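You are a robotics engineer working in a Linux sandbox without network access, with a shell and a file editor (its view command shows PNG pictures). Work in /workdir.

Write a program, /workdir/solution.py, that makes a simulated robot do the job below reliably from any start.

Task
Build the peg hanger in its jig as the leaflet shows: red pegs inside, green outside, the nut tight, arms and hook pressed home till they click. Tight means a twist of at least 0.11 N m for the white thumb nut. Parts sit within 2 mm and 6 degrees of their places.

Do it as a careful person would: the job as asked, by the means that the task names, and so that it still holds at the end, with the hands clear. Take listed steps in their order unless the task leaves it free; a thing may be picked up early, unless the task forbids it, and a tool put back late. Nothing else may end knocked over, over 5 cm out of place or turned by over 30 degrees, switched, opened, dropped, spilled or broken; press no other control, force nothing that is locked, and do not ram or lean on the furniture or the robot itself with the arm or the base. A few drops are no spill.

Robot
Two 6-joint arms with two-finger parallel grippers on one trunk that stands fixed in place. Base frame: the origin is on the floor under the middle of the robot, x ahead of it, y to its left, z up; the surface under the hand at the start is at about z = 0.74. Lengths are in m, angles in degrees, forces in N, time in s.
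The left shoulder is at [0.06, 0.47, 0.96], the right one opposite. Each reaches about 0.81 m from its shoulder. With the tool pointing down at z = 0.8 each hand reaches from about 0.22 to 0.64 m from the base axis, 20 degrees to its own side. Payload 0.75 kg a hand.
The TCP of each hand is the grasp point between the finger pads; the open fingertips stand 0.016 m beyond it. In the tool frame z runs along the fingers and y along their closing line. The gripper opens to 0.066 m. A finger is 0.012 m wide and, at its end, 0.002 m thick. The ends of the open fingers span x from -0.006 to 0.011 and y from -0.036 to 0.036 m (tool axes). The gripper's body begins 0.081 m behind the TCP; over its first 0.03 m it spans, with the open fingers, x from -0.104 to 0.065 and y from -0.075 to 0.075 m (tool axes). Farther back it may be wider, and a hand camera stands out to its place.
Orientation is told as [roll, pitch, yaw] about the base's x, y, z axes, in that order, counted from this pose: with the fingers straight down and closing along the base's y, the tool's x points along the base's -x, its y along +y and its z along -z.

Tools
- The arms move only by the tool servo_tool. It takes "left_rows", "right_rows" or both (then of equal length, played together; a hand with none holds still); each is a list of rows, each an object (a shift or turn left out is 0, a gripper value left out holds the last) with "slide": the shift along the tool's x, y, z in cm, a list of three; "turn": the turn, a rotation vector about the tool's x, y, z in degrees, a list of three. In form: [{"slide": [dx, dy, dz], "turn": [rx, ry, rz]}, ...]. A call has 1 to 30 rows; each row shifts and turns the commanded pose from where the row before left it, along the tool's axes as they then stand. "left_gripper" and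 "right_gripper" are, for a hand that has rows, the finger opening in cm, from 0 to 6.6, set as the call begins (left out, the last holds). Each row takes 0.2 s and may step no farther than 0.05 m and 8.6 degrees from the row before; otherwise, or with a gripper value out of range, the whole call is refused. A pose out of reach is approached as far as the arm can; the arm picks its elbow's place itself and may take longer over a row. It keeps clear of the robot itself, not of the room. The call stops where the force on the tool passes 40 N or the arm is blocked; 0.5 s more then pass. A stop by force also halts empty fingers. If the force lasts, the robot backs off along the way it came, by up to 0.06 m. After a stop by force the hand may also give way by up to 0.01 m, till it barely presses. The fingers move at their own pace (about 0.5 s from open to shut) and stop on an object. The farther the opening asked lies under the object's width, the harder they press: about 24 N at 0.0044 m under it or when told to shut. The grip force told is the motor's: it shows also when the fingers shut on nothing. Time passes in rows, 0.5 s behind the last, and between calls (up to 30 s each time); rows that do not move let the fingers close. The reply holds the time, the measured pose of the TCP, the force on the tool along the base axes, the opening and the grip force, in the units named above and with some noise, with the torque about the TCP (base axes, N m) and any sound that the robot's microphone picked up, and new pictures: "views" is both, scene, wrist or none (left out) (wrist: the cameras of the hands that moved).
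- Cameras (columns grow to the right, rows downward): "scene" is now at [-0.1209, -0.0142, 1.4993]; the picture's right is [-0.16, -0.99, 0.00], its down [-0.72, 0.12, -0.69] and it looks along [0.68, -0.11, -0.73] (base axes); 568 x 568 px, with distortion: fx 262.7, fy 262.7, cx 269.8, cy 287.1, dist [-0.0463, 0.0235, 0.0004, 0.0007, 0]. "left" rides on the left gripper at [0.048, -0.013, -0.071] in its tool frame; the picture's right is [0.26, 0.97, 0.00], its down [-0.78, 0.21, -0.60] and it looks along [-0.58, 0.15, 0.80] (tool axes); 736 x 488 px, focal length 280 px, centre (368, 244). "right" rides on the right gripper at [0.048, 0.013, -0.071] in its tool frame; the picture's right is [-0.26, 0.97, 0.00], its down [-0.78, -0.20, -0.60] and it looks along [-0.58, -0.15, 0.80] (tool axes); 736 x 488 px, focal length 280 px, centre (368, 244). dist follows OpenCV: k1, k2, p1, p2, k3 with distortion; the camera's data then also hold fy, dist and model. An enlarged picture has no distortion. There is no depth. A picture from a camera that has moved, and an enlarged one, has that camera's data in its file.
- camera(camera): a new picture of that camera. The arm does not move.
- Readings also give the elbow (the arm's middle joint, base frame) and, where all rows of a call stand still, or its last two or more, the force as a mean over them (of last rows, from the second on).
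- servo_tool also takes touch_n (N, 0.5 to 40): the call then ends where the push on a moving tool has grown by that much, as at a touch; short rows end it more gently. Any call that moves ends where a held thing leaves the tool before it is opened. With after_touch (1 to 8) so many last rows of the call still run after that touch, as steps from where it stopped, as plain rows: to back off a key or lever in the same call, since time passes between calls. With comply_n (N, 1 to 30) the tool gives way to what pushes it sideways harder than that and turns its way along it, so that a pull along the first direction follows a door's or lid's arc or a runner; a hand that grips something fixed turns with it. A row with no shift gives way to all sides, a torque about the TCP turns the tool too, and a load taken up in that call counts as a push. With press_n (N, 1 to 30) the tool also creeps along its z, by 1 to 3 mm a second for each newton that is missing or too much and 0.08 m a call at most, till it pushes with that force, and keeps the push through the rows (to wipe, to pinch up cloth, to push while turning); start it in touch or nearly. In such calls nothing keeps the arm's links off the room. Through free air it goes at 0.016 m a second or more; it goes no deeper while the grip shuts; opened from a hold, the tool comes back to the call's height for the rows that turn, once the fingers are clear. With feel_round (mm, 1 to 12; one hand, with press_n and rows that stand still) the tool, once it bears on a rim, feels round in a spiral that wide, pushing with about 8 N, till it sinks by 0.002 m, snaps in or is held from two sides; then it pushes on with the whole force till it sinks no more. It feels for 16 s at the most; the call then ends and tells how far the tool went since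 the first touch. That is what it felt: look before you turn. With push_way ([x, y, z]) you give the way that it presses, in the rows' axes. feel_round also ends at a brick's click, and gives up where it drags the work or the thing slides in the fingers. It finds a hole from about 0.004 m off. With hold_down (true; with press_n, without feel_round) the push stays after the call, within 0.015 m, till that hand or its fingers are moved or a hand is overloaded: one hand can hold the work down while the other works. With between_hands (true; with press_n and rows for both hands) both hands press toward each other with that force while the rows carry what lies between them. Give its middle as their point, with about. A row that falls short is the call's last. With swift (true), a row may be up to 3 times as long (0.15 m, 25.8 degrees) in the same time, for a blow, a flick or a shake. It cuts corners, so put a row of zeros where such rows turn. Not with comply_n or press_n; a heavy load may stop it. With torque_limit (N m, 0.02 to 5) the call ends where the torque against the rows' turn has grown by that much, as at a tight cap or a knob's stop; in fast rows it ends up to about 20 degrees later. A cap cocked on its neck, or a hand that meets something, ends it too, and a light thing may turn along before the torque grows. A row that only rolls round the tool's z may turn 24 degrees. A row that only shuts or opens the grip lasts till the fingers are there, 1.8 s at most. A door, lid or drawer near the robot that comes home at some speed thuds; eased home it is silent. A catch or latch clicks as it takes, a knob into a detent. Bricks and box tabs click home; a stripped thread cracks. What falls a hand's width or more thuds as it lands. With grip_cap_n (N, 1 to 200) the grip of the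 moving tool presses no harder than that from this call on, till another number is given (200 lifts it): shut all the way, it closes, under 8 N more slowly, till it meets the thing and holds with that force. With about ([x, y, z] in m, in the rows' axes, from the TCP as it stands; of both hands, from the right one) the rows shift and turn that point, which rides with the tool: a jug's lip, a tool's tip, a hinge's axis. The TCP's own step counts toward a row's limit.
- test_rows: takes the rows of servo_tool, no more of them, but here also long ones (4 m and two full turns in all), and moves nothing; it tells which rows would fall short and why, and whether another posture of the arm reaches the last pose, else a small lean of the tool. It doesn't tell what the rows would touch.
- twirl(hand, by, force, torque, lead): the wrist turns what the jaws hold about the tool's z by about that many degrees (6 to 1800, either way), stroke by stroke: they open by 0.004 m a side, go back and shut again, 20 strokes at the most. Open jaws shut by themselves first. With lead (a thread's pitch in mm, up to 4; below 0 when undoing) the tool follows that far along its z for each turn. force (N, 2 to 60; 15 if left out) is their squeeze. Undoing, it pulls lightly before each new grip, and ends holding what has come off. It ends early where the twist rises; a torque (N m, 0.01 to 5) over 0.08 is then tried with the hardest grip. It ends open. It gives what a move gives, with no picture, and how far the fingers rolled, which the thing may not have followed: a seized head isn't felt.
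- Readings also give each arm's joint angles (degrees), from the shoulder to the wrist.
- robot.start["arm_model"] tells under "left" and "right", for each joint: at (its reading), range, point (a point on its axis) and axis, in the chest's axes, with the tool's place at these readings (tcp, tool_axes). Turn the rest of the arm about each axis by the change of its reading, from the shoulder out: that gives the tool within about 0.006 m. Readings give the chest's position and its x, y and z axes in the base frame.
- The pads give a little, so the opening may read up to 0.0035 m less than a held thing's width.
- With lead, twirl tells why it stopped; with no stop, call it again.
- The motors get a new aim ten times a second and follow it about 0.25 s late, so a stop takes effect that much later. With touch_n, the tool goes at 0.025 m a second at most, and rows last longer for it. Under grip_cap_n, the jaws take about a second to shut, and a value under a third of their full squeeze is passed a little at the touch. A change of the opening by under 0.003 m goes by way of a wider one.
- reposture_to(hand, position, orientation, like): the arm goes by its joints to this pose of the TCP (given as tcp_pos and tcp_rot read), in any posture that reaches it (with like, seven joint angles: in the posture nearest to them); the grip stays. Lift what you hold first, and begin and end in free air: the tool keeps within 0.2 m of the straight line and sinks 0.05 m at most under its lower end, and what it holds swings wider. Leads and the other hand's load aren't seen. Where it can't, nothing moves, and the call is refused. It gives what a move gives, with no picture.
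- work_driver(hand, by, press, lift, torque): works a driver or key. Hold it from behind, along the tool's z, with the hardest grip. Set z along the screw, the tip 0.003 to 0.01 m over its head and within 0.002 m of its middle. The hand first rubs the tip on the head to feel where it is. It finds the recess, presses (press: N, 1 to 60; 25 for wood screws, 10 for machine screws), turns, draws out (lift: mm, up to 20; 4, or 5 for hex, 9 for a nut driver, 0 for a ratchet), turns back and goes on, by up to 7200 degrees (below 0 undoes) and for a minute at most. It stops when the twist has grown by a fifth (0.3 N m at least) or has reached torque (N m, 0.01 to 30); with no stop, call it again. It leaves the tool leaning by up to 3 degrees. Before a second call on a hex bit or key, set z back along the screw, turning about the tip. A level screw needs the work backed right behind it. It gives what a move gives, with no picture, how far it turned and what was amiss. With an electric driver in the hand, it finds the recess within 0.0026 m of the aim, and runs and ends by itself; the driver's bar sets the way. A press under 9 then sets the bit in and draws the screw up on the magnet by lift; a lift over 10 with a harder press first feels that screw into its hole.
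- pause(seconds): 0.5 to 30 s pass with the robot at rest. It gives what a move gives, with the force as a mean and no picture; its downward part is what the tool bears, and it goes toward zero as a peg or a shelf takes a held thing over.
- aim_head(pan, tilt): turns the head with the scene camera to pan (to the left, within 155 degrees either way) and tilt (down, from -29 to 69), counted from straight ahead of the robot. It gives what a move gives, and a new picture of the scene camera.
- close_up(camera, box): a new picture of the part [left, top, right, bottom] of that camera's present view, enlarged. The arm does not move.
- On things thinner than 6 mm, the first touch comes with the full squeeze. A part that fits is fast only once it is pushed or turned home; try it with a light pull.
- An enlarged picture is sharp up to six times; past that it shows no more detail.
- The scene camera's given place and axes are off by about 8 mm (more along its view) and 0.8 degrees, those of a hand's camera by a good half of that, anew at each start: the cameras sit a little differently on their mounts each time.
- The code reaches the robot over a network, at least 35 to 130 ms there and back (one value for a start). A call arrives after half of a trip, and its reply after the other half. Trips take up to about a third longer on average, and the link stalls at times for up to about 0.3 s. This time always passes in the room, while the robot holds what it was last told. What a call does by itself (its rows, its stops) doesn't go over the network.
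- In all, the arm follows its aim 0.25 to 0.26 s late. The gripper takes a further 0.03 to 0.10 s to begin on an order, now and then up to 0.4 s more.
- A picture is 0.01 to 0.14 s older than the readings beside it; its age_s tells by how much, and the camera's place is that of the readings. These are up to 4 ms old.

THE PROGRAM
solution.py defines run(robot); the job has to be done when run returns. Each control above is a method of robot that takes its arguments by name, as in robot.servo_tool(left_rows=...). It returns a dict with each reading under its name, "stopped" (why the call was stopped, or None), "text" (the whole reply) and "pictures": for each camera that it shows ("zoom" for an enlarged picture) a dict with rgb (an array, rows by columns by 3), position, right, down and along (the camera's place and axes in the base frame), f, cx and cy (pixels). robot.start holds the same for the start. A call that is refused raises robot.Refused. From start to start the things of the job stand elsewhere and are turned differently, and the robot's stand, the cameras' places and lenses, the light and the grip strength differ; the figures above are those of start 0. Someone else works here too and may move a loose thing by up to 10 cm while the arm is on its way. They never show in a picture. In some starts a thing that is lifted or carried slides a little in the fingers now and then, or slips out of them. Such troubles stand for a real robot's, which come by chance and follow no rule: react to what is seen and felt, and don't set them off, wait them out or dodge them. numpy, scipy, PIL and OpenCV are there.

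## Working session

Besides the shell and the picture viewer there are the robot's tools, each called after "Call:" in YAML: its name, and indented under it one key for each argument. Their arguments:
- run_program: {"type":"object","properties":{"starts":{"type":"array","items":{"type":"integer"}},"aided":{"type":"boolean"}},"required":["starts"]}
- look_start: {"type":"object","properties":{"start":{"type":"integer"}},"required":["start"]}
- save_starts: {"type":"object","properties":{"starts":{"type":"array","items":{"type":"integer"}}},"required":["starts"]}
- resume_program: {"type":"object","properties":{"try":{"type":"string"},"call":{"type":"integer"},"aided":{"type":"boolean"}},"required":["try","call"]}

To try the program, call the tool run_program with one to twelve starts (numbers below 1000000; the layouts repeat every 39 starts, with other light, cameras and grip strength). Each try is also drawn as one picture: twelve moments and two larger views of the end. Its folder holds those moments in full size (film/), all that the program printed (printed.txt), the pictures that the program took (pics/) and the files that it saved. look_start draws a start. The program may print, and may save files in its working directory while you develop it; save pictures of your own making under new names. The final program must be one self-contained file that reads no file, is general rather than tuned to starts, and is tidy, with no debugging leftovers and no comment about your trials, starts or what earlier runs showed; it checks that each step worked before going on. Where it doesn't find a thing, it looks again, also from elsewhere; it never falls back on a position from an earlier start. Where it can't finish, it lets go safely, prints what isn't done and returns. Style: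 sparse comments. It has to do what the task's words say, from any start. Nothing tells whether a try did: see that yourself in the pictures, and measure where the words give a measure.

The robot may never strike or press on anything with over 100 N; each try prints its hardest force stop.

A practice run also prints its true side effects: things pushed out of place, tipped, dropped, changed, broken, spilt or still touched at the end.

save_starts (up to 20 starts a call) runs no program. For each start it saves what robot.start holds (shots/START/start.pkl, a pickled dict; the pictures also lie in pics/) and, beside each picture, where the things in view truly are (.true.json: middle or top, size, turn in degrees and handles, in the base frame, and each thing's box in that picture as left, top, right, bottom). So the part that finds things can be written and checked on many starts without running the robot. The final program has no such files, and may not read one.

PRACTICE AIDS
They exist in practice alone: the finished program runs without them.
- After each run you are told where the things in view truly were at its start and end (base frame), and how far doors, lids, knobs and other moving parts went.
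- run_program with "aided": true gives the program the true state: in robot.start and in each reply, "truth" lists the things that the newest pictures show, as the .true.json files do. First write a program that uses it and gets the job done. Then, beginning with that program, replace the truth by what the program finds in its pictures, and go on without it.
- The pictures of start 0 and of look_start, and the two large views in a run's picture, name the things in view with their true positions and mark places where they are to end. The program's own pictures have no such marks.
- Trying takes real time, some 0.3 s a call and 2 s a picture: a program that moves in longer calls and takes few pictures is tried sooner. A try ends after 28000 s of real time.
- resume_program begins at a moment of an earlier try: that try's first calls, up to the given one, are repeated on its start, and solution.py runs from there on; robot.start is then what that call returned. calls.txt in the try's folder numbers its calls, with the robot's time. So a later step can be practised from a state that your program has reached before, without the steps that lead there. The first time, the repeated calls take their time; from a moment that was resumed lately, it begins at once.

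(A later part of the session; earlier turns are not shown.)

```bash
cd /workdir/dev; cat p6_bench.py
```

```text
# ---------------------------------------------------------------- the bench

TURNS = np.array([flat((0, 0, 0), yaw) for yaw in np.arange(24) * 15 * DEG])
LEVELS = np.array([0, 9, 16.5, 75, 100]) * MM
LYING = spread([4, 4, 2], [5, 5, 8])
LEANS = np.arange(-48, 49, 4) * DEG


class Part(Body):
    def __init__(self, name, kind, colour, holder, place, yaw=0):
        super().__init__(name, kind.mesh, colour, holder, flat(np.array(place) * MM, yaw * DEG),
                         spread([0.7, 0.7, 0.2], [0.4, 0.4, 1.5]))
        self.kind, self.pinch, self.rise = kind, kind.pinch, 0.066 if kind is PEGS else 0.025
        self.origin = holder, self.local, self.rise

    @property
    def upright(self):
        return self.world[2, 2] > 0.7

    @property
    def rest(self):
        return max(self.kind.rests, key=lambda rest: rest[2, :3] @ self.world[2, :3])


def grasps(mesh, pinch, W):
    """Tool poses, in the frame of a part that lies at W, which pinch it from above."""
    if pinch.lines:
        lines = [s * axis for axis in pinch.lines @ W[:3, :3].T for s in (1, -1) if abs(axis[2]) < 0.45]
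    elif abs(W[2, 2]) > 0.7:
        lines = TURNS[:, :3, 1] @ W[:3, :3].T
    else:
        lines = [s * unit(np.cross(W[:3, 2], Z)) for s in (1, -1)]
    centre = carry(W, pinch.centre)
    depth = min(pinch.depth, centre[2] - carry(W, mesh.points)[:, 2].min() - 1.5 * MM)
    y, lean = np.repeat(np.reshape(lines, (-1, 3)), len(LEANS), 0), np.tile(LEANS, len(lines))[:, None]
    down = unit(y * y[:, 2:] - Z)
    z = down * np.cos(lean) + np.cross(y, down) * np.sin(lean)
    x, beyond = np.cross(y, z), (depth - 5 * MM * abs(np.sin(lean))) / np.cos(lean)
    poses = np.tile(np.eye(4), (len(y), 1, 1))
    poses[:, :3] = np.stack([x, y, z, centre - 3 * MM * x - (16 * MM - beyond) * z], -1)
    return inv(W) @ poses


def backed(T, distance):
    """Tool poses drawn back along the fingers."""
    return T @ pose(-Z * distance)


Carry = namedtuple('Carry', 'cost hand hold pinch goal', defaults=(np.inf, None, None, None, None))
Pass = namedtuple('Pass', 'cost hand hold pinch goal take')


def cheapest(options, none=Carry()):
    return min([none, *options], key=lambda option: option[0])


class Bench:
    """The robot and the things before it: looking, keeping clear, and choosing grips."""

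    def __init__(self, robot):
        self.robot, self.belief, self.sounds = robot, Belief(), ''
        self.hands = [Hand(name, robot.start, self.belief, self.call) for name in ('left', 'right')]
        self.room = Frame(self.belief, None, np.eye(4), spread(0, 0))
        self.head = Frame(self.belief, None, Picture(robot.start['pictures']['scene']).told, spread(10, 0.8))
        self.lenses, self.wood = dict(robot.start['pictures']), {}
        self.table = Body('table', GROUND, WOOD, self.room, flat(Z * 0.74), spread([0, 0, 2], 0))
        self.things = [self.table]

    def call(self, name, **arguments):
        try:
            reply = getattr(self.robot, name)(**arguments)
        except self.robot.Refused as refusal:
            raise Mishap(f'the robot refused a call ({refusal})') from None
        if 'left_tcp_pos' in reply:
            for hand in self.hands:
                hand.read(reply)
        self.sounds += str(reply.get('heard') or '')
        return reply

    def other(self, hand):
        return self.hands[hand is self.hands[0]]

    def eye(self, hand):
        return hand.camera if hand else self.head

    def snap(self, hand, points=None, margin=0.0):
        """A picture from that hand, or from the head; enlarged round the points if there are any."""
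        name = hand.name if hand else 'scene'
        if points is None:
            data = self.call('camera', camera=name)['pictures'][name]
        else:
            lens = self.lenses[name]
            size = np.array(lens['rgb'].shape[1::-1])
            points = carry(inv(self.eye(hand).world), points)
            depth = np.maximum(points[:, 2:], 0.03)
            pixels, extra = lens['f'] * points[:, :2] / depth + [lens['cx'], lens['cy']], lens['f'] * margin / depth
            low, high = np.maximum((pixels - extra).min(0), 0), np.minimum((pixels + extra).max(0), size)
            half = size / 2 * np.clip(((high - low) / size).max(), 1 / 6, 0.9)
            middle = np.clip((low + high) / 2, half, size - half)
            area = [int(v) for v in (*(middle - half), *(middle + half))]
            data = self.call('close_up', camera=name, box=area)['pictures']['zoom']
        pic = Picture(data, self.wood.get(name))
        self.wood[name] = pic.wood
        if hand:
            hand.sense(pic.told @ inv(hand.mount))
        return pic

    def visible(self, hand):
        return self.things + [h.tool for h in self.hands] + [h.palm for h in self.hands if h is not hand]

    def slacks(self, body):
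        """The ways in which a thing may have shifted unseen."""
        if any(hand.held is body for hand in self.hands):
            about = lever(body.local[:3, :3] @ body.pinch.centre)
            slide = spread([1, 0.5, 1], [1, 3, 1]) + rolling(body.local[:3, 2], 4 * (body.kind in (PEGS, HOOKS)))
            return [(body, about @ slide @ about.T * scale ** 2) for scale in (2, 6)]
        return [(body.base, spread([4, 4, 0], [0, 0, 3])), (body.parent if body.fast else body, spread(2, 4))]

    def look(self, hand, bodies, points=None, holder=None):
        """Updates the bodies from one picture; tells how well each fitted."""
        camera, doubt = self.eye(hand), 0
        for body in bodies:
            G = self.belief.relative(body, camera)[1]
            doubt = max(doubt, np.sqrt(np.trace((G @ self.belief.cov @ G.T)[:2, :2])))
        pic = self.snap(hand, np.vstack([b.points for b in bodies]) if points is None else points, 0.01 + 2 * doubt)
        if holder:
            track(pic, camera, holder, self.visible(hand), bodies, self.slacks(holder)[:1])
        return [track(pic, camera, body, self.visible(hand), slacks=self.slacks(body)) for body in bodies]

    def room_for(self, points, solids):
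        """The least distance from each point to the (mesh, pose) pairs, up to 3 cm."""
        least = np.full(len(points), 0.03)
        for mesh, W in solids:
            local = carry(inv(W), points)
            near = ((local > mesh.points.min(0) - 0.03) & (local < mesh.points.max(0) + 0.03)).all(1)
            if near.any():
                least[near] = np.minimum(least[near], mesh.distance(local[near]))
        return least

    def obstacles(self, *but):
        return [(b.mesh, b.world) for b in self.things if b not in but]

    def hover(self, part, W):
        """How far a part at W is from touching anything."""
        return self.room_for(carry(W, part.mesh.skin), self.obstacles(part)).min()

    def crowding(self, T, width, solids, way=Z):
        """A cost for how near the gripper comes to things on its way to T, from above or from the given way."""
        points, wanted = gripper_points(min(round(width), OPEN))
        points = carry(T, points)
        room = self.room_for(np.vstack([points + way * back for back in (0, 0.012, 0.03)]), solids)
        wanted = np.tile(wanted, 3)
        if (room < np.minimum(wanted - 0.003, 0)).any():
            return np.inf
        return 24 * max(0, (1 - room / (1.5 * wanted)).max()) ** 2

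    def best_carry(self, part, start, lift, goals, drop, pinch=None, careful=True):
        """The cheapest way to take the part from start to one of the goals."""
        pinch = pinch or part.kind.pinch
        holds = grasps(part.mesh, pinch, start)
        picks, places = start @ holds, goals[:, None] @ holds
        costs = np.array([hand.toil(picks, lift) + hand.toil(places, drop) for hand in self.hands])
        if pinch is ARMS.pinch:
            costs += 8 * (holds[:, 0, 0] > 0)
        others, known, best = self.obstacles(part), {}, Carry()

        def crowding(T, W, spare):
            key = (spare, *np.rint(T[:3].ravel() * 500))
            if key not in known:
                known[key] = self.crowding(T, pinch.width + spare, others + [(part.mesh, W)])
            return known[key]

        for k in np.argsort(costs, None)[:3000]:
            h, g, i = np.unravel_index(k, costs.shape)
            cost = costs[h, g, i]
            if cost >= best.cost or len(known) > 250:
                break
            if careful:
                cost += crowding(picks[i], start, 14)
            if careful and cost < best.cost:
                cost += crowding(places[g, i], goals[g], 8)
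            if cost < best.cost:
                best = Carry(cost, self.hands[h], holds[i], pinch, goals[g])
        return best

    def free_spots(self, part, rest, middle=0.0):
        """Poses with room round them on the table between the arms; those that look alike come together."""
        others = self.obstacles(part, self.table)
        for x in (0.3, 0.33, 0.36, 0.39):
            for y in middle + np.arange(-2, 3) * 0.03:
                spots = flat((x, y, self.table.place[2])) @ TURNS[::2] @ rest
                for group in [spots] if part.kind in (DISCS, NUTS) and abs(rest[2, 2]) > 0.9 else spots[:, None]:
                    if self.room_for(carry(group[0], part.mesh.skin), others).min() > 0.025:
                        yield group

    def best_relay(self, part, onward, middle=0.0):
        """A carry to a free place on the table, from where onward(pose, careful) tells the further way."""
        groups, best = list(self.free_spots(part, part.rest, middle)), Carry()
        for pinch in dict.fromkeys((part.kind.pinch, *part.kind.spares)):
            options = []
            for group in groups:
                cost = self.best_carry(part, part.world, part.rise, group, 0.025, pinch, False).cost
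                if cost < np.inf:
                    options.append((cost + onward(group[0], False).cost, group))
            for cost, group in sorted(options, key=lambda option: option[0])[:12]:
                if cost < best.cost:
                    way = self.best_carry(part, part.world, part.rise, group, 0.025, pinch)
                    if way.cost < best.cost:
                        best = cheapest([way._replace(cost=way.cost + onward(way.goal, True).cost)], best)
            if best.cost < 60:
                break
        return best

    def best_goal(self, hand, goals, drop):
        """The cheapest of the goals for the part as it sits in the fingers."""
        part, best = hand.held, Carry()
        places = goals @ inv(part.local)
        costs = hand.toil(places, drop)
        for k in np.argsort(costs)[:100]:
            if costs[k] < best.cost:
                cost = costs[k] + self.crowding(places[k], part.pinch.width + 8, self.obstacles(part))
                best = cheapest([Carry(cost, goal=goals[k])], best)
        return best

    def passes(self, part, goals, drop):
        """Ways for one hand to hold up a fallen part so that the other gets the grip which fits it."""
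        kind, others, found = part.kind, self.obstacles(part), []
        taker = self.nearest(goals[0, :3, 3])
        giver, random = self.other(taker), np.random.default_rng(3)
        takes = grasps(part.mesh, kind.pinch, goals[0])
        costs = taker.toil(goals[:, None] @ takes, drop)
        usable = random.permutation(np.nonzero(costs.min(0) < 20)[0])[:70]
        takes, places = takes[usable], goals[costs.argmin(0)[usable]]
        fitting = costs.min(0)[usable] + [self.crowding(W @ T, kind.pinch.width + 8, others)
                                          for W, T in zip(places, takes)]
        meetings = np.tile(np.eye(4), (6000, 1, 1))
        meetings[:, :3, :3] = Rotation.from_quat(random.normal(size=(6000, 4))).as_matrix()
        meetings[:, :3, 3] = random.uniform((0.28, -0.1, 0.12), (0.46, 0.1, 0.3), (6000, 3)) + self.table.place * Z
        taking = fitting + np.maximum(*[taker.strain(meetings[:, None] @ backed(takes, d)) for d in (0, 0.06)])
        reached = np.isfinite(taking).any(1)
        meetings, taking = meetings[reached], taking[reached]
        for pinch in kind.spares if len(meetings) else ():
            for hold in random.permutation(grasps(part.mesh, pinch, part.rest))[:70]:
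                giving = np.maximum(*[giver.strain(meetings @ backed(hold, d)) for d in (0, 0.06)])
                costs = taking + (giving + 20 * (meetings[:, 2, 3] - self.table.place[2]))[:, None]
                costs[:, takes[:, :3, 2] @ hold[:3, 2] > 0.5] = np.inf
                best = Carry()
                for k in np.argsort(costs.min(0))[:25]:
                    cost, meeting = costs[:, k].min(), meetings[costs[:, k].argmin()]
                    grips = (meeting @ hold, pinch.width), (meeting @ takes[k], kind.pinch.width)
                    for (T, width), (U, across) in (grips, grips[::-1]):
                        if cost < best.cost:
                            partner = [(fingers(min(round(across) + 12, OPEN)), U), (PALM, U), (part.mesh, meeting)]
                            cost += self.crowding(T, width + 14, others + partner, -T[:3, 2])
                    best = cheapest([Pass(cost, giver, hold, pinch, meeting, takes[k])], best)
                found += [best] * int(best.cost < np.inf)
        return found

    def best_pass(self, part, start, passes, careful=True):
        """The cheapest of the passes, with the grip on the part as it lies at start."""
        best, solids = Carry(), self.obstacles(part) + [(part.mesh, start)]
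        picks = start @ np.reshape([way.hold for way in passes], (-1, 4, 4))
        costs = passes[0].hand.toil(picks, 0.025) + [way.cost for way in passes] if passes else []
        for k in np.argsort(costs):
            if costs[k] < best.cost:
                cost = costs[k] + (self.crowding(picks[k], passes[k].pinch.width + 14, solids) if careful else 0)
                best = cheapest([passes[k]._replace(cost=cost)], best)
        return best

    def travel(self, hand, goal, grip=None):
        """Through free air, no higher than needed."""
        points = gripper_points(round(max(hand.width, grip or 0)))[0][::2]
        if hand.held:
            points = np.vstack([points, carry(hand.held.local, hand.held.mesh.skin)])
        partner = self.other(hand)
        solids = self.obstacles(hand.held) + [(b.mesh, b.world) for b in (partner.tool, partner.palm)]
        start, goal = hand.tool.world, hand.joints.within_reach(goal, 0.004)
        a, b = hand.joints.inverse(start), hand.joints.inverse(goal)
        n = int(norm((b - a) * [0.6, 0.4, 0.3, 0.2, 0.2, 0.14]) / 0.035) + 1
        way = [hand.joints.forward(a + (b - a) * t)[0] for t in np.linspace(0, 1, 2 * n + 1)]
        best = -np.inf, None
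        for level in min(start[2, 3], goal[2, 3]) + np.arange(0, 0.26, 0.02):
            path = [hand.joints.within_reach(raised(T, max(0, level - T[2, 3])), 0.004) for T in way]
            room = self.room_for(np.vstack([carry(T, points) for T in path[1:-1]]), solids).min()
            best = max(best, (room, path), key=lambda option: option[0])
            if room > 0.02:
                break
        path = [start, *best[1][::2], goal]
        hand.move(*[T for T, last in zip(path[1:], path) if norm(gap(T, last)) > 1e-3] or [goal], grip=grip, rest=2)

    def park(self, *hands):
        for hand in hands:
            goal = pose(hand.joints.shoulder * [1, 1.06, 1] + [0.28, 0, 0.05], tool_turn(0, 0, 0))
            if norm(gap(goal, hand.tool.world)) > 0.08:
                self.travel(hand, goal)

    def make_way(self, hand, point):
        partner = self.other(hand)
        if norm((partner.tool.place - point)[:2]) < 0.27:
            self.park(partner)

    def view(self, hand, point, distance=0.33, lean=0, swing=0):
        """Goes where the hand's camera sees the point between its fingers, looking away from its shoulder."""
        eye = hand.camera.local[:3, 3]
        sight = unit(-eye)
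        yaw = heading(point - hand.joints.shoulder) - heading(tool_turn(0, -lean, 0) @ sight)
        R = tool_turn(0, -lean, yaw / DEG + swing)
        self.travel(hand, pose(point - R @ (eye + distance * sight), R), None if hand.held else OPEN)

    def nearest(self, point):
        return min(self.hands, key=lambda hand: norm(hand.joints.shoulder - point) + bool(hand.held))

    def calibrate(self, hand):
        """Finds where the camera sits by the hand's own fingers."""
        fits = []
        for width in (OPEN, 40, 24):
            hand.grip(width, 3)
            if width == OPEN:
                fits.append(track(self.snap(hand), hand.camera, hand.tool, []))
            tips = np.array([(0.003, side * width / 2 * MM, 0.008) for side in (1, -1)])
            fits.append(track(self.snap(hand, carry(hand.tool.world, tips), 0.025), hand.camera, hand.tool, []))
        hand.grip(OPEN)
        return sum((fit or 0) > 0.5 for fit in fits) >= 2

    def outlooks(self, *points):
        """Yields a hand, or None for the head, with (centre, picture) pairs: near the points first, then all over."""
        top = self.table.place[2]
        near = [np.r_[point[:2], top] for point in points]
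        row = [np.array([0.5, y, top + 0.04]) for y in (-0.45, -0.15, 0.15, 0.45)]
        for centres, margin in ((near, 0.16), (row, 0.3)):
            yield None, [(centre, self.snap(None, centre[None], margin)) for centre in centres]
        for centre in near + [np.array([x, y, top]) for x in (0.55, 0.35) for y in (-0.15, 0.15, -0.45, 0.45)]:
            for hand in self.hands:
                if norm(hand.joints.shoulder - centre) < 0.85:
                    self.make_way(hand, centre)
                    self.view(hand, centre, 0.38, 10)
                    yield hand, [(centre, self.snap(hand, centre[None], 0.2))]

    def strays(self, pic, camera, colour, width):
        """A map of the patches of that colour and width which no known thing accounts for."""
        back = inv(camera.world)
        known = paint(pic, [(b.mesh, back @ b.world, 0) for b in self.things if b.colour == colour], 1) >= 0
        free = 1 - cv2.dilate(known.astype(np.float32), np.ones((7, 7)))
        return (pic.blurred(colour, width) - 0.7 * pic.blurred(colour, 5 * width)) * free

    def sweep(self, pic, camera, dots, tries):
        """From tries (x, y, z, yaw), the score and pose that put most of the (map, points) pairs on their patches."""
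        random, back = np.random.default_rng(1), inv(camera.world)
        for n in range(5):
            turns = Rotation.from_rotvec(tries[:, 3:] * Z).as_matrix().transpose(0, 2, 1)
            score = 0
            for patches, points in dots:
                pixels = pic.project(carry(back, points @ turns + tries[:, None, :3])).astype(np.float32)
                score = score + cv2.remap(patches, pixels, None, cv2.INTER_LINEAR).mean(1)
            kept = tries[np.argsort(-score)[:40]]
            tries = np.repeat(kept, 30, 0) + 0.6 ** n * random.normal(size=(1200, 4)) * [0.008, 0.008, 0, 0.1]
        return score.max(), flat(kept[0, :3], kept[0, 3])

    def locate(self, holder, parts, hand, tiles):
        """The likeliest poses on the table for a holder with its parts."""
        camera, random, found = self.eye(hand), np.random.default_rng(1), []
        for centre, pic in tiles:
            maps = {colour: self.strays(pic, camera, colour, 6) for colour in {p.colour for p in parts}}
            dots = [(maps[p.colour], carry(inv(holder.world), random.permutation(p.points)[:14])) for p in parts]
            tries = np.r_[centre[:2], holder.place[2], 0] + random.uniform(-1, 1, (30000, 4)) * [0.2, 0.16, 0, np.pi]
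            found.append(self.sweep(pic, camera, dots, tries))
        return [T for _, T in sorted(found, key=lambda option: -option[0])]

    def spot(self, part, pic, hand):
        """Searches a picture for a part lying about, in any rest and on anything. Gives the best (fit, pose)."""
        camera, random, found = self.eye(hand), np.random.default_rng(2), []
        eye, top, others = camera.place, self.table.place[2], self.obstacles(part)
        scale = pic.f * -camera.world[2, 2] / (eye[2] - top)
        patches = self.strays(pic, camera, part.colour, max(2, round(0.005 * scale)))
        peaks = cv2.GaussianBlur(patches, (0, 0), 0.006 * scale)
        for _ in range(8):
            row, column = np.unravel_index(peaks.argmax(), peaks.shape)
            if peaks[row, column] < 0.05:
                break
            cv2.circle(peaks, (int(column), int(row)), int(scale * max(part.mesh.radius, 0.03)), 0, -1)
            ray = camera.world[:3, :3] @ pic.rays(np.array([[column, row]]))[0]
            for level, rest in product(top + LEVELS, part.kind.rests):
                points = carry(rest, random.permutation(part.mesh.skin)[:40])
                yaws = random.uniform(-np.pi, np.pi, (1500, 1))
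                marks = Rotation.from_rotvec(yaws * Z).apply(random.choice(points, 1500))
                places = eye + ray * (level + marks[:, 2:] - eye[2]) / min(ray[2], -0.05) - marks
                if 0.1 < places[:, 0].mean() < 0.8 and abs(self.room_for(places[:80], others)).min() < 0.003:
                    score, T = self.sweep(pic, camera, [(patches, points)], np.c_[places, yaws])
                    found.append((score - 20 * abs(self.hover(part, T @ rest)), T @ rest))
        best = 0, None
        for _, T in sorted(found, key=lambda option: -option[0])[:20]:
            part.put(self.table, inv(self.table.world) @ T, LYING)
            sighting = Sighting(pic, camera, part, self.visible(hand))
            fit = (sighting.fit or 0) - 0.06 * (T[2, 2] < -0.8) - 5 * abs(self.hover(part, T))
            if fit > best[0]:
                T = camera.world @ nudge(sighting.T, sighting.step)
                best = fit, raised(T, np.clip(-self.hover(part, T), -0.004, 0.004))
        return best
```

```bash
cd /workdir/dev; sed -n 1,330p p7_job.py
```

```text
# ---------------------------------------------------------------- the job

SHOVE = spread([1.2, 1.2, 0], [0, 0, 0.4])
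SLIDE = spread([0.4, 0.15, 0.4], [0.4, 1.2, 0.4])
ROUGH = spread([8, 8, 0.3], [0.05, 0.05, 5])
VIEWS = (30, 0, 0.7), (20, 25, 0.65), (20, -25, 0.6), (30, 0, 0.5)
ROUND = 1
PITCH = 2 * MM
THREAD = 11.5 * MM
STROKE = 280 * DEG
TWIST = 0.22


class Seat:
    """Where a part belongs on its base, how far above that it meets the rim, and after what turn it fits again."""

    def __init__(self, base, place, yaw, entry, period=360):
        self.base, self.local, self.entry = base, flat(np.array(place) * MM, yaw * DEG), entry * MM
        self.period, self.drop = period, self.entry + 0.015

    @property
    def world(self):
        return self.base.world @ self.local

    @property
    def goals(self):
        return self.world @ TURNS[::max(self.period // 15, 1)]

    def height(self, part):
        return carry(inv(self.world) @ part.world, part.kind.tip)[2] - part.kind.tip[2]

    def offset(self, part):
        return norm(carry(inv(self.world) @ part.world, part.kind.tip)[:2])

    def has(self, part):
        T = inv(self.world) @ part.world
        return (norm(T[:2, 3]) < 0.003 and abs(T[2, 3]) < 0.002 + THREAD * (part.kind is NUTS)
                and max(slant(T[:3, 2]), abs(wrap(heading(T[:3, 0]), self.period * DEG))) < 5 * DEG)

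    def tool(self, hand, height):
        """The tool pose that has the held part at that height over its place."""
        return self.base.world @ raised(self.local, height) @ inv(hand.held.local)


class Job(Bench):
    def __init__(self, robot):
        super().__init__(robot)
        self.board = Body('board', BOARD, WOOD, self.table, flat(Z * 0.009), spread(0, 0))
        self.rack = Body('rack', RACK, WOOD, self.table, flat(Z * 0.075), spread(0, 0))
        self.jig = Body('jig', JIG, WOOD, self.table, flat(Z * 0.091), spread(0, 0))
        self.holders = self.board, self.rack, self.jig
        self.hub = Body('hub', HUB, PURPLE, self.jig, np.eye(4), spread(0.1, 0.1))
        self.arms = [Part('arm', ARMS, WHITE, self.board, (-16, y, 12)) for y in (90, 30, -30, -90)]
        self.disc = Part('cover disc', DISCS, PURPLE, self.board, (-80, 80, 0))
        self.nut = Part('thumb nut', NUTS, WHITE, self.board, (-80, 0, 0))
        self.hook = Part('hook', HOOKS, PURPLE, self.board, (-80, -80, 0), -90)
        self.reds = [Part('red peg', PEGS, RED, self.rack, (-50, y, 0)) for y in (75, 25, -25, -75)]
        self.greens = [Part('green peg', PEGS, GREEN, self.rack, (30, y, 0)) for y in (75, 25, -25, -75)]
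        self.parts = [self.disc, *self.arms, self.nut, self.hook, *self.reds, *self.greens]
        self.todo = [*self.arms, self.disc, self.nut, *self.reds, *self.greens, self.hook]

    def seat_for(self, part, exact=True):
        yaws = (0, 90, -90, 180)
        if part.kind is ARMS:
            yaw = yaws[self.arms.index(part)]
            return Seat(self.hub, rot(Z * yaw * DEG) @ X * 20, yaw, 12)
        if part.kind is PEGS:
            k, x = (self.reds.index(part), 52) if part.colour == RED else (self.greens.index(part), 104)
            return Seat(self.arms[k], (x, 0, 9), -yaws[k], 58, 180 if exact else ROUND)
        return {DISCS: Seat(self.hub, (0, 0, 9), 0, 39, ROUND), NUTS: Seat(self.hub, (0, 0, 20), 0, 28, ROUND),
                HOOKS: Seat(self.hub, (0, 0, 36), -90, 12)}[part.kind]

    # ------------------------------------------------------------ finding

    def forget(self, *bodies):
        self.things = [b for b in self.things if b not in bodies]

    def riders(self, holder):
        unseen = holder not in self.things
        return [b for b in (self.hub, *self.parts) if b.base is holder and (unseen or b in self.things)]

    def confirm(self, hand, holder):
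        fits = [seen(fit) for fit in self.look(hand, self.riders(holder), holder=holder) if fit is not None]
        return bool(fits) and np.mean(fits) > 0.5

    def orient(self, hand, yaw):
        """Tries the jig at all turns within 45 degrees of `yaw`, and keeps the one that fits best."""
        parts, place, options = self.riders(self.jig), self.jig.local[:3, 3], []
        pic = self.snap(hand, np.vstack([b.points for b in parts]), 0.03)
        for turn in np.arange(-42, 43, 12) * DEG:
            self.jig.put(self.table, flat(place, yaw + turn), ROUGH)
            sighting = Sighting(pic, self.eye(hand), self.jig, self.visible(hand), parts)
            options.append((sighting.fit or 0, self.jig.local))
        self.jig.put(self.table, max(options, key=lambda option: option[0])[1], ROUGH)
        track(pic, self.eye(hand), self.jig, self.visible(hand), parts)

    def discover(self, holder):
        """Finds a holder anywhere on the table by the parts that ride on it."""
        parts, last = self.riders(holder), holder.local
        for hand, tiles in self.outlooks():
            self.forget(holder, *parts)
            places = self.locate(holder, parts, hand, tiles)
            self.things += [holder, *parts]
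            for place in places:
                holder.put(self.table, flat((*place[:2, 3], last[2, 3]), heading(place[:3, 0])), ROUGH)
                if holder is self.jig:
                    self.orient(hand, heading(last[:3, 0]))
                if self.confirm(hand, holder):
                    return True
            holder.put(self.table, last, SHOVE)
        return False

    def survey(self):
        for hand in self.hands:
            hand.move(raised(hand.tool.world, max(0, 1.03 - hand.tool.place[2])))
            self.park(hand)
            if not (self.calibrate(hand) or self.calibrate(hand)):
                raise Trouble(f'the {hand.name} camera does not show its fingers')
        self.snap(None)
        for holder in self.holders:
            if not self.discover(holder):
                raise Trouble(f'the {holder.name} is not to be seen')
            self.park(*self.hands)
        for holder in self.holders:
            hand = self.nearest(holder.place)
            self.view(hand, holder.place, 0.27)
            if holder is self.jig:
                self.orient(hand, 0)
            self.confirm(hand, holder)
        self.park(*self.hands)

    def review(self):
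        """Follows the holders that are no longer where they were."""
        for holder in self.holders:
            self.park(*self.hands)
            if (holder is self.jig or len(self.riders(holder)) > 1) and not self.confirm(None, holder):
                self.discover(holder)
        self.park(*self.hands)
        if slant(self.hub.local[:3, 2]) > 12 * DEG:
            raise Trouble('the hub is not upright in its jig')

    def approach(self, point, lean=0):
        hand = self.nearest(point)
        self.make_way(hand, point)
        self.view(hand, point, 0.3, lean)
        return hand

    def vouch(self, part):
        """Whether both the head's and a hand's camera bear out where the part is thought to be."""
        first = self.look(None, [part])[0]
        if first is not None and first < 0.45:
            return False
        hand = self.approach(part.middle, 20)
        second = self.look(hand, [part])[0] or 0
        self.park(hand)
        return second > 0.6 and second + (first or 0.6) > 1.3

    def find(self, part):
        for hand in self.hands:
            if norm((hand.tool.place - part.place)[:2]) < 0.3:
                self.park(hand)
        if part in self.things:
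            part.origin = part.parent, part.local, part.rise
            if (self.look(None, [part])[0] or 0) > 0.6:
                return
        seat, last = self.seat_for(part), part.place
        self.forget(part)
        self.review()
        self.things.append(part)
        seated, perched = raised(seat.local, THREAD * (part is self.nut)), raised(seat.local, seat.entry - 0.003)
        for parent, local, part.rise, cov in ((*part.origin, spread(1.5, 2)),
                                              (seat.base, seated, seat.entry + 0.01, spread(1.5, [2, 2, 10])),
                                              (seat.base, perched, seat.entry + 0.01, spread(3, 10))):
            part.put(parent, local, cov)
            if self.vouch(part):
                return
        self.hunt(part, last)

    def hunt(self, part, point):
        part.rise = 0.025
        self.forget(part)
        for eye, tiles in self.outlooks(point):
            for _, pic in tiles:
                fit, T = self.spot(part, pic, eye)
                if fit < 0.6:
                    continue
                middle = carry(T, part.mesh.middle)
                hand = self.approach(middle)
                fit, T = self.spot(part, self.snap(hand, middle[None], part.mesh.radius + 0.04), hand)
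                if fit > 0.7 or seen(fit) and norm(carry(T, part.mesh.middle) - middle) < 0.015:
                    part.put(self.table, inv(self.table.world) @ T, spread([4, 4, 1], [3, 3, 8]))
                    self.things.append(part)
                    self.look(hand, [part])
                    self.park(*self.hands)
                    self.look(None, [part])
                    return
                self.park(hand)
        raise Trouble(f'the {part.name} is not to be seen')

    # ------------------------------------------------------------ carrying

    def seize(self, part, hand, hold, pinch, away):
        """Closes in on the part by sight, from the way that `away` leads, and grips it."""
        wide = min(pinch.width + 14, OPEN)
        for distance in (0.02, 0):
            if not seen(self.look(hand, [part])[0]):
                if self.other(hand).held is not part:
                    self.forget(part)
                raise Mishap(f'the {part.name} is not where it was')
            hand.move(away(part.world @ hold, distance), grip=wide, pace=0.008 + distance, rest=1)
        hand.settle(part.world @ hold, Z * 0.012, across=1.5, up=1.2)
        hand.grip(0, 3, grip_cap_n=200)
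        part.base.doubt(SHOVE)
        if abs(hand.width - pinch.width) > 4.5:
            hand.grip(wide)
            raise Mishap(f'the {part.name} is not in the fingers')
        T = inv(hand.tool.world) @ part.world
        axis = T[:3, 2]
        line = T[:3, :3] @ hold[:3, 1] if pinch.lines else unit(np.cross(axis, np.cross(Y, axis)))
        R = between(line, Y) @ T[:3, :3]
        part.put(hand.tool, pose(carry(T, pinch.centre) * [1, 0, 1] - R @ pinch.centre, R),
                 spread([1, 0.4, 1], [1.5, 3, 1.5]) + rolling(axis, 0 if pinch.lines else 3))
        part.pinch, hand.held = pinch, part

    def pick(self, part, way):
        hand = way.hand
        self.make_way(hand, part.place)
        self.travel(hand, raised(part.world @ way.hold, 0.05), OPEN)
        self.seize(part, hand, way.hold, way.pinch, raised)
        hand.move(raised(hand.tool.world, part.rise), pace=0.012, rest=1)
        self.regard(hand)

    def regard(self, hand):
        """Sees how the held part sits in the fingers."""
        hand.held.doubt(SLIDE)
        return seen(self.look(hand, [hand.held])[0])

    def hand_over(self, part, way):
        giver, taker = way.hand, self.other(way.hand)
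        self.park(giver)
        self.travel(taker, backed(way.goal @ way.take, 0.06), OPEN)
        self.travel(giver, backed(way.goal @ inv(part.local), 0.06))
        self.regard(giver)
        giver.move(way.goal @ inv(part.local), pace=0.015, rest=2)
        self.regard(giver)
        try:
            self.seize(part, taker, way.take, part.kind.pinch, backed)
            giver.held = None
            giver.grip(way.pinch.width + 14, 3)
        finally:
            for hand in sorted(self.hands, key=lambda hand: bool(hand.held)):
                hand.move(backed(hand.tool.world, 0.06), pace=0.012, free=False, rest=1)
        self.park(giver, taker)
        self.regard(taker)

    def lay(self, hand, goal):
        part = hand.held
        self.make_way(hand, goal[:3, 3])
        self.travel(hand, raised(goal, 0.025) @ inv(part.local))
        self.regard(hand)
        tool = goal @ inv(part.local)
        lowest = carry(tool, gripper_points(round(hand.width))[0])[:, 2].min()
        tool = raised(tool, max(0, self.table.place[2] - lowest))
        hand.move(raised(tool, 0.005), pace=0.012, rest=1)
        hand.settle(raised(tool, 0.004), part.local[:3, 3], across=4, up=2)
        hand.push(tool, force=3)
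        lying = pose(np.r_[part.place[:2], goal[2, 3]], goal[:3, :3])
        self.release(hand, self.table, inv(self.table.world) @ lying, spread([3, 3, 0.3], [0.4, 0.4, 4]), 0.025)
        self.park(hand)

    def release(self, hand, parent, local, cov, rise):
        part, hand.held = hand.held, None
        part.put(parent, local, cov)
        part.rise = rise
        hand.grip(part.pinch.width + 10, 3)
        hand.move(raised(hand.tool.world, 0.09 if part.kind is HOOKS else 0.05), pace=0.015)

    def set_down(self, hand):
        """Lays the held part on the table: on one of its rests if it can, else as it hangs."""
        part = hand.held
        hanging = pose(turn=tool_turn(0, 0, 0) @ part.local[:3, :3])
        hanging = raised(hanging, 0.004 - carry(hanging, part.mesh.points)[:, 2].min())
        for rest in (*part.kind.rests, hanging):
            goals = [goal for group in self.free_spots(part, rest) for goal in group]
            goal = self.best_goal(hand, np.reshape(goals, (-1, 4, 4)), 0.025).goal
            if goal is not None:
                return self.lay(hand, goal)
        raise Trouble(f'there is no room to lay the {part.name} down')

    def onward(self, part, seat):
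        """A function that gives the cheapest way to the seat from a place where the part might lie."""
        if part.upright:
            return lambda start, careful: self.best_carry(part, start, part.rise, seat.goals, seat.drop, None, careful)
        passes = self.passes(part, seat.goals, seat.drop)
        return lambda start, careful: self.best_pass(part, start, passes, careful)

    def suits(self, hand, seat, limit):
        """Whether the hand can fit the part as it sits in the fingers; turns the seat the way that it can."""
        way = self.best_goal(hand, seat.goals, seat.drop)
        if way.cost > limit or hand.held.pinch is not hand.held.kind.pinch:
            return False
        seat.local = inv(seat.base.world) @ way.goal
        return True

    def fetch(self, part, seat):
        """Gets the part into a hand that can fit it, by way of the table or the other hand if need be."""
        for attempt in range(6):
            for hand in self.hands:
                if hand.held is part and self.suits(hand, seat, min(45 + 10 * attempt, 75)):
                    return hand
                if hand.held:
                    self.set_down(hand)
            for other in self.todo[1:]:
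                if other.parent is self.table:
                    self.find(other)
            self.find(part)
            if part.kind not in (ARMS, HOOKS) and seat.has(part):
                return None
            onward = self.onward(part, seat)
            way = onward(part.world, True)
            relay = self.best_relay(part, onward) if way.cost > (25 if part.upright else 45) else Carry()
            if relay.cost < way.cost:
                self.pick(part, relay)
                self.lay(relay.hand, relay.goal)
            elif way.hand:
                self.pick(part, way)
                if isinstance(way, Pass):
                    self.hand_over(part, way)
```

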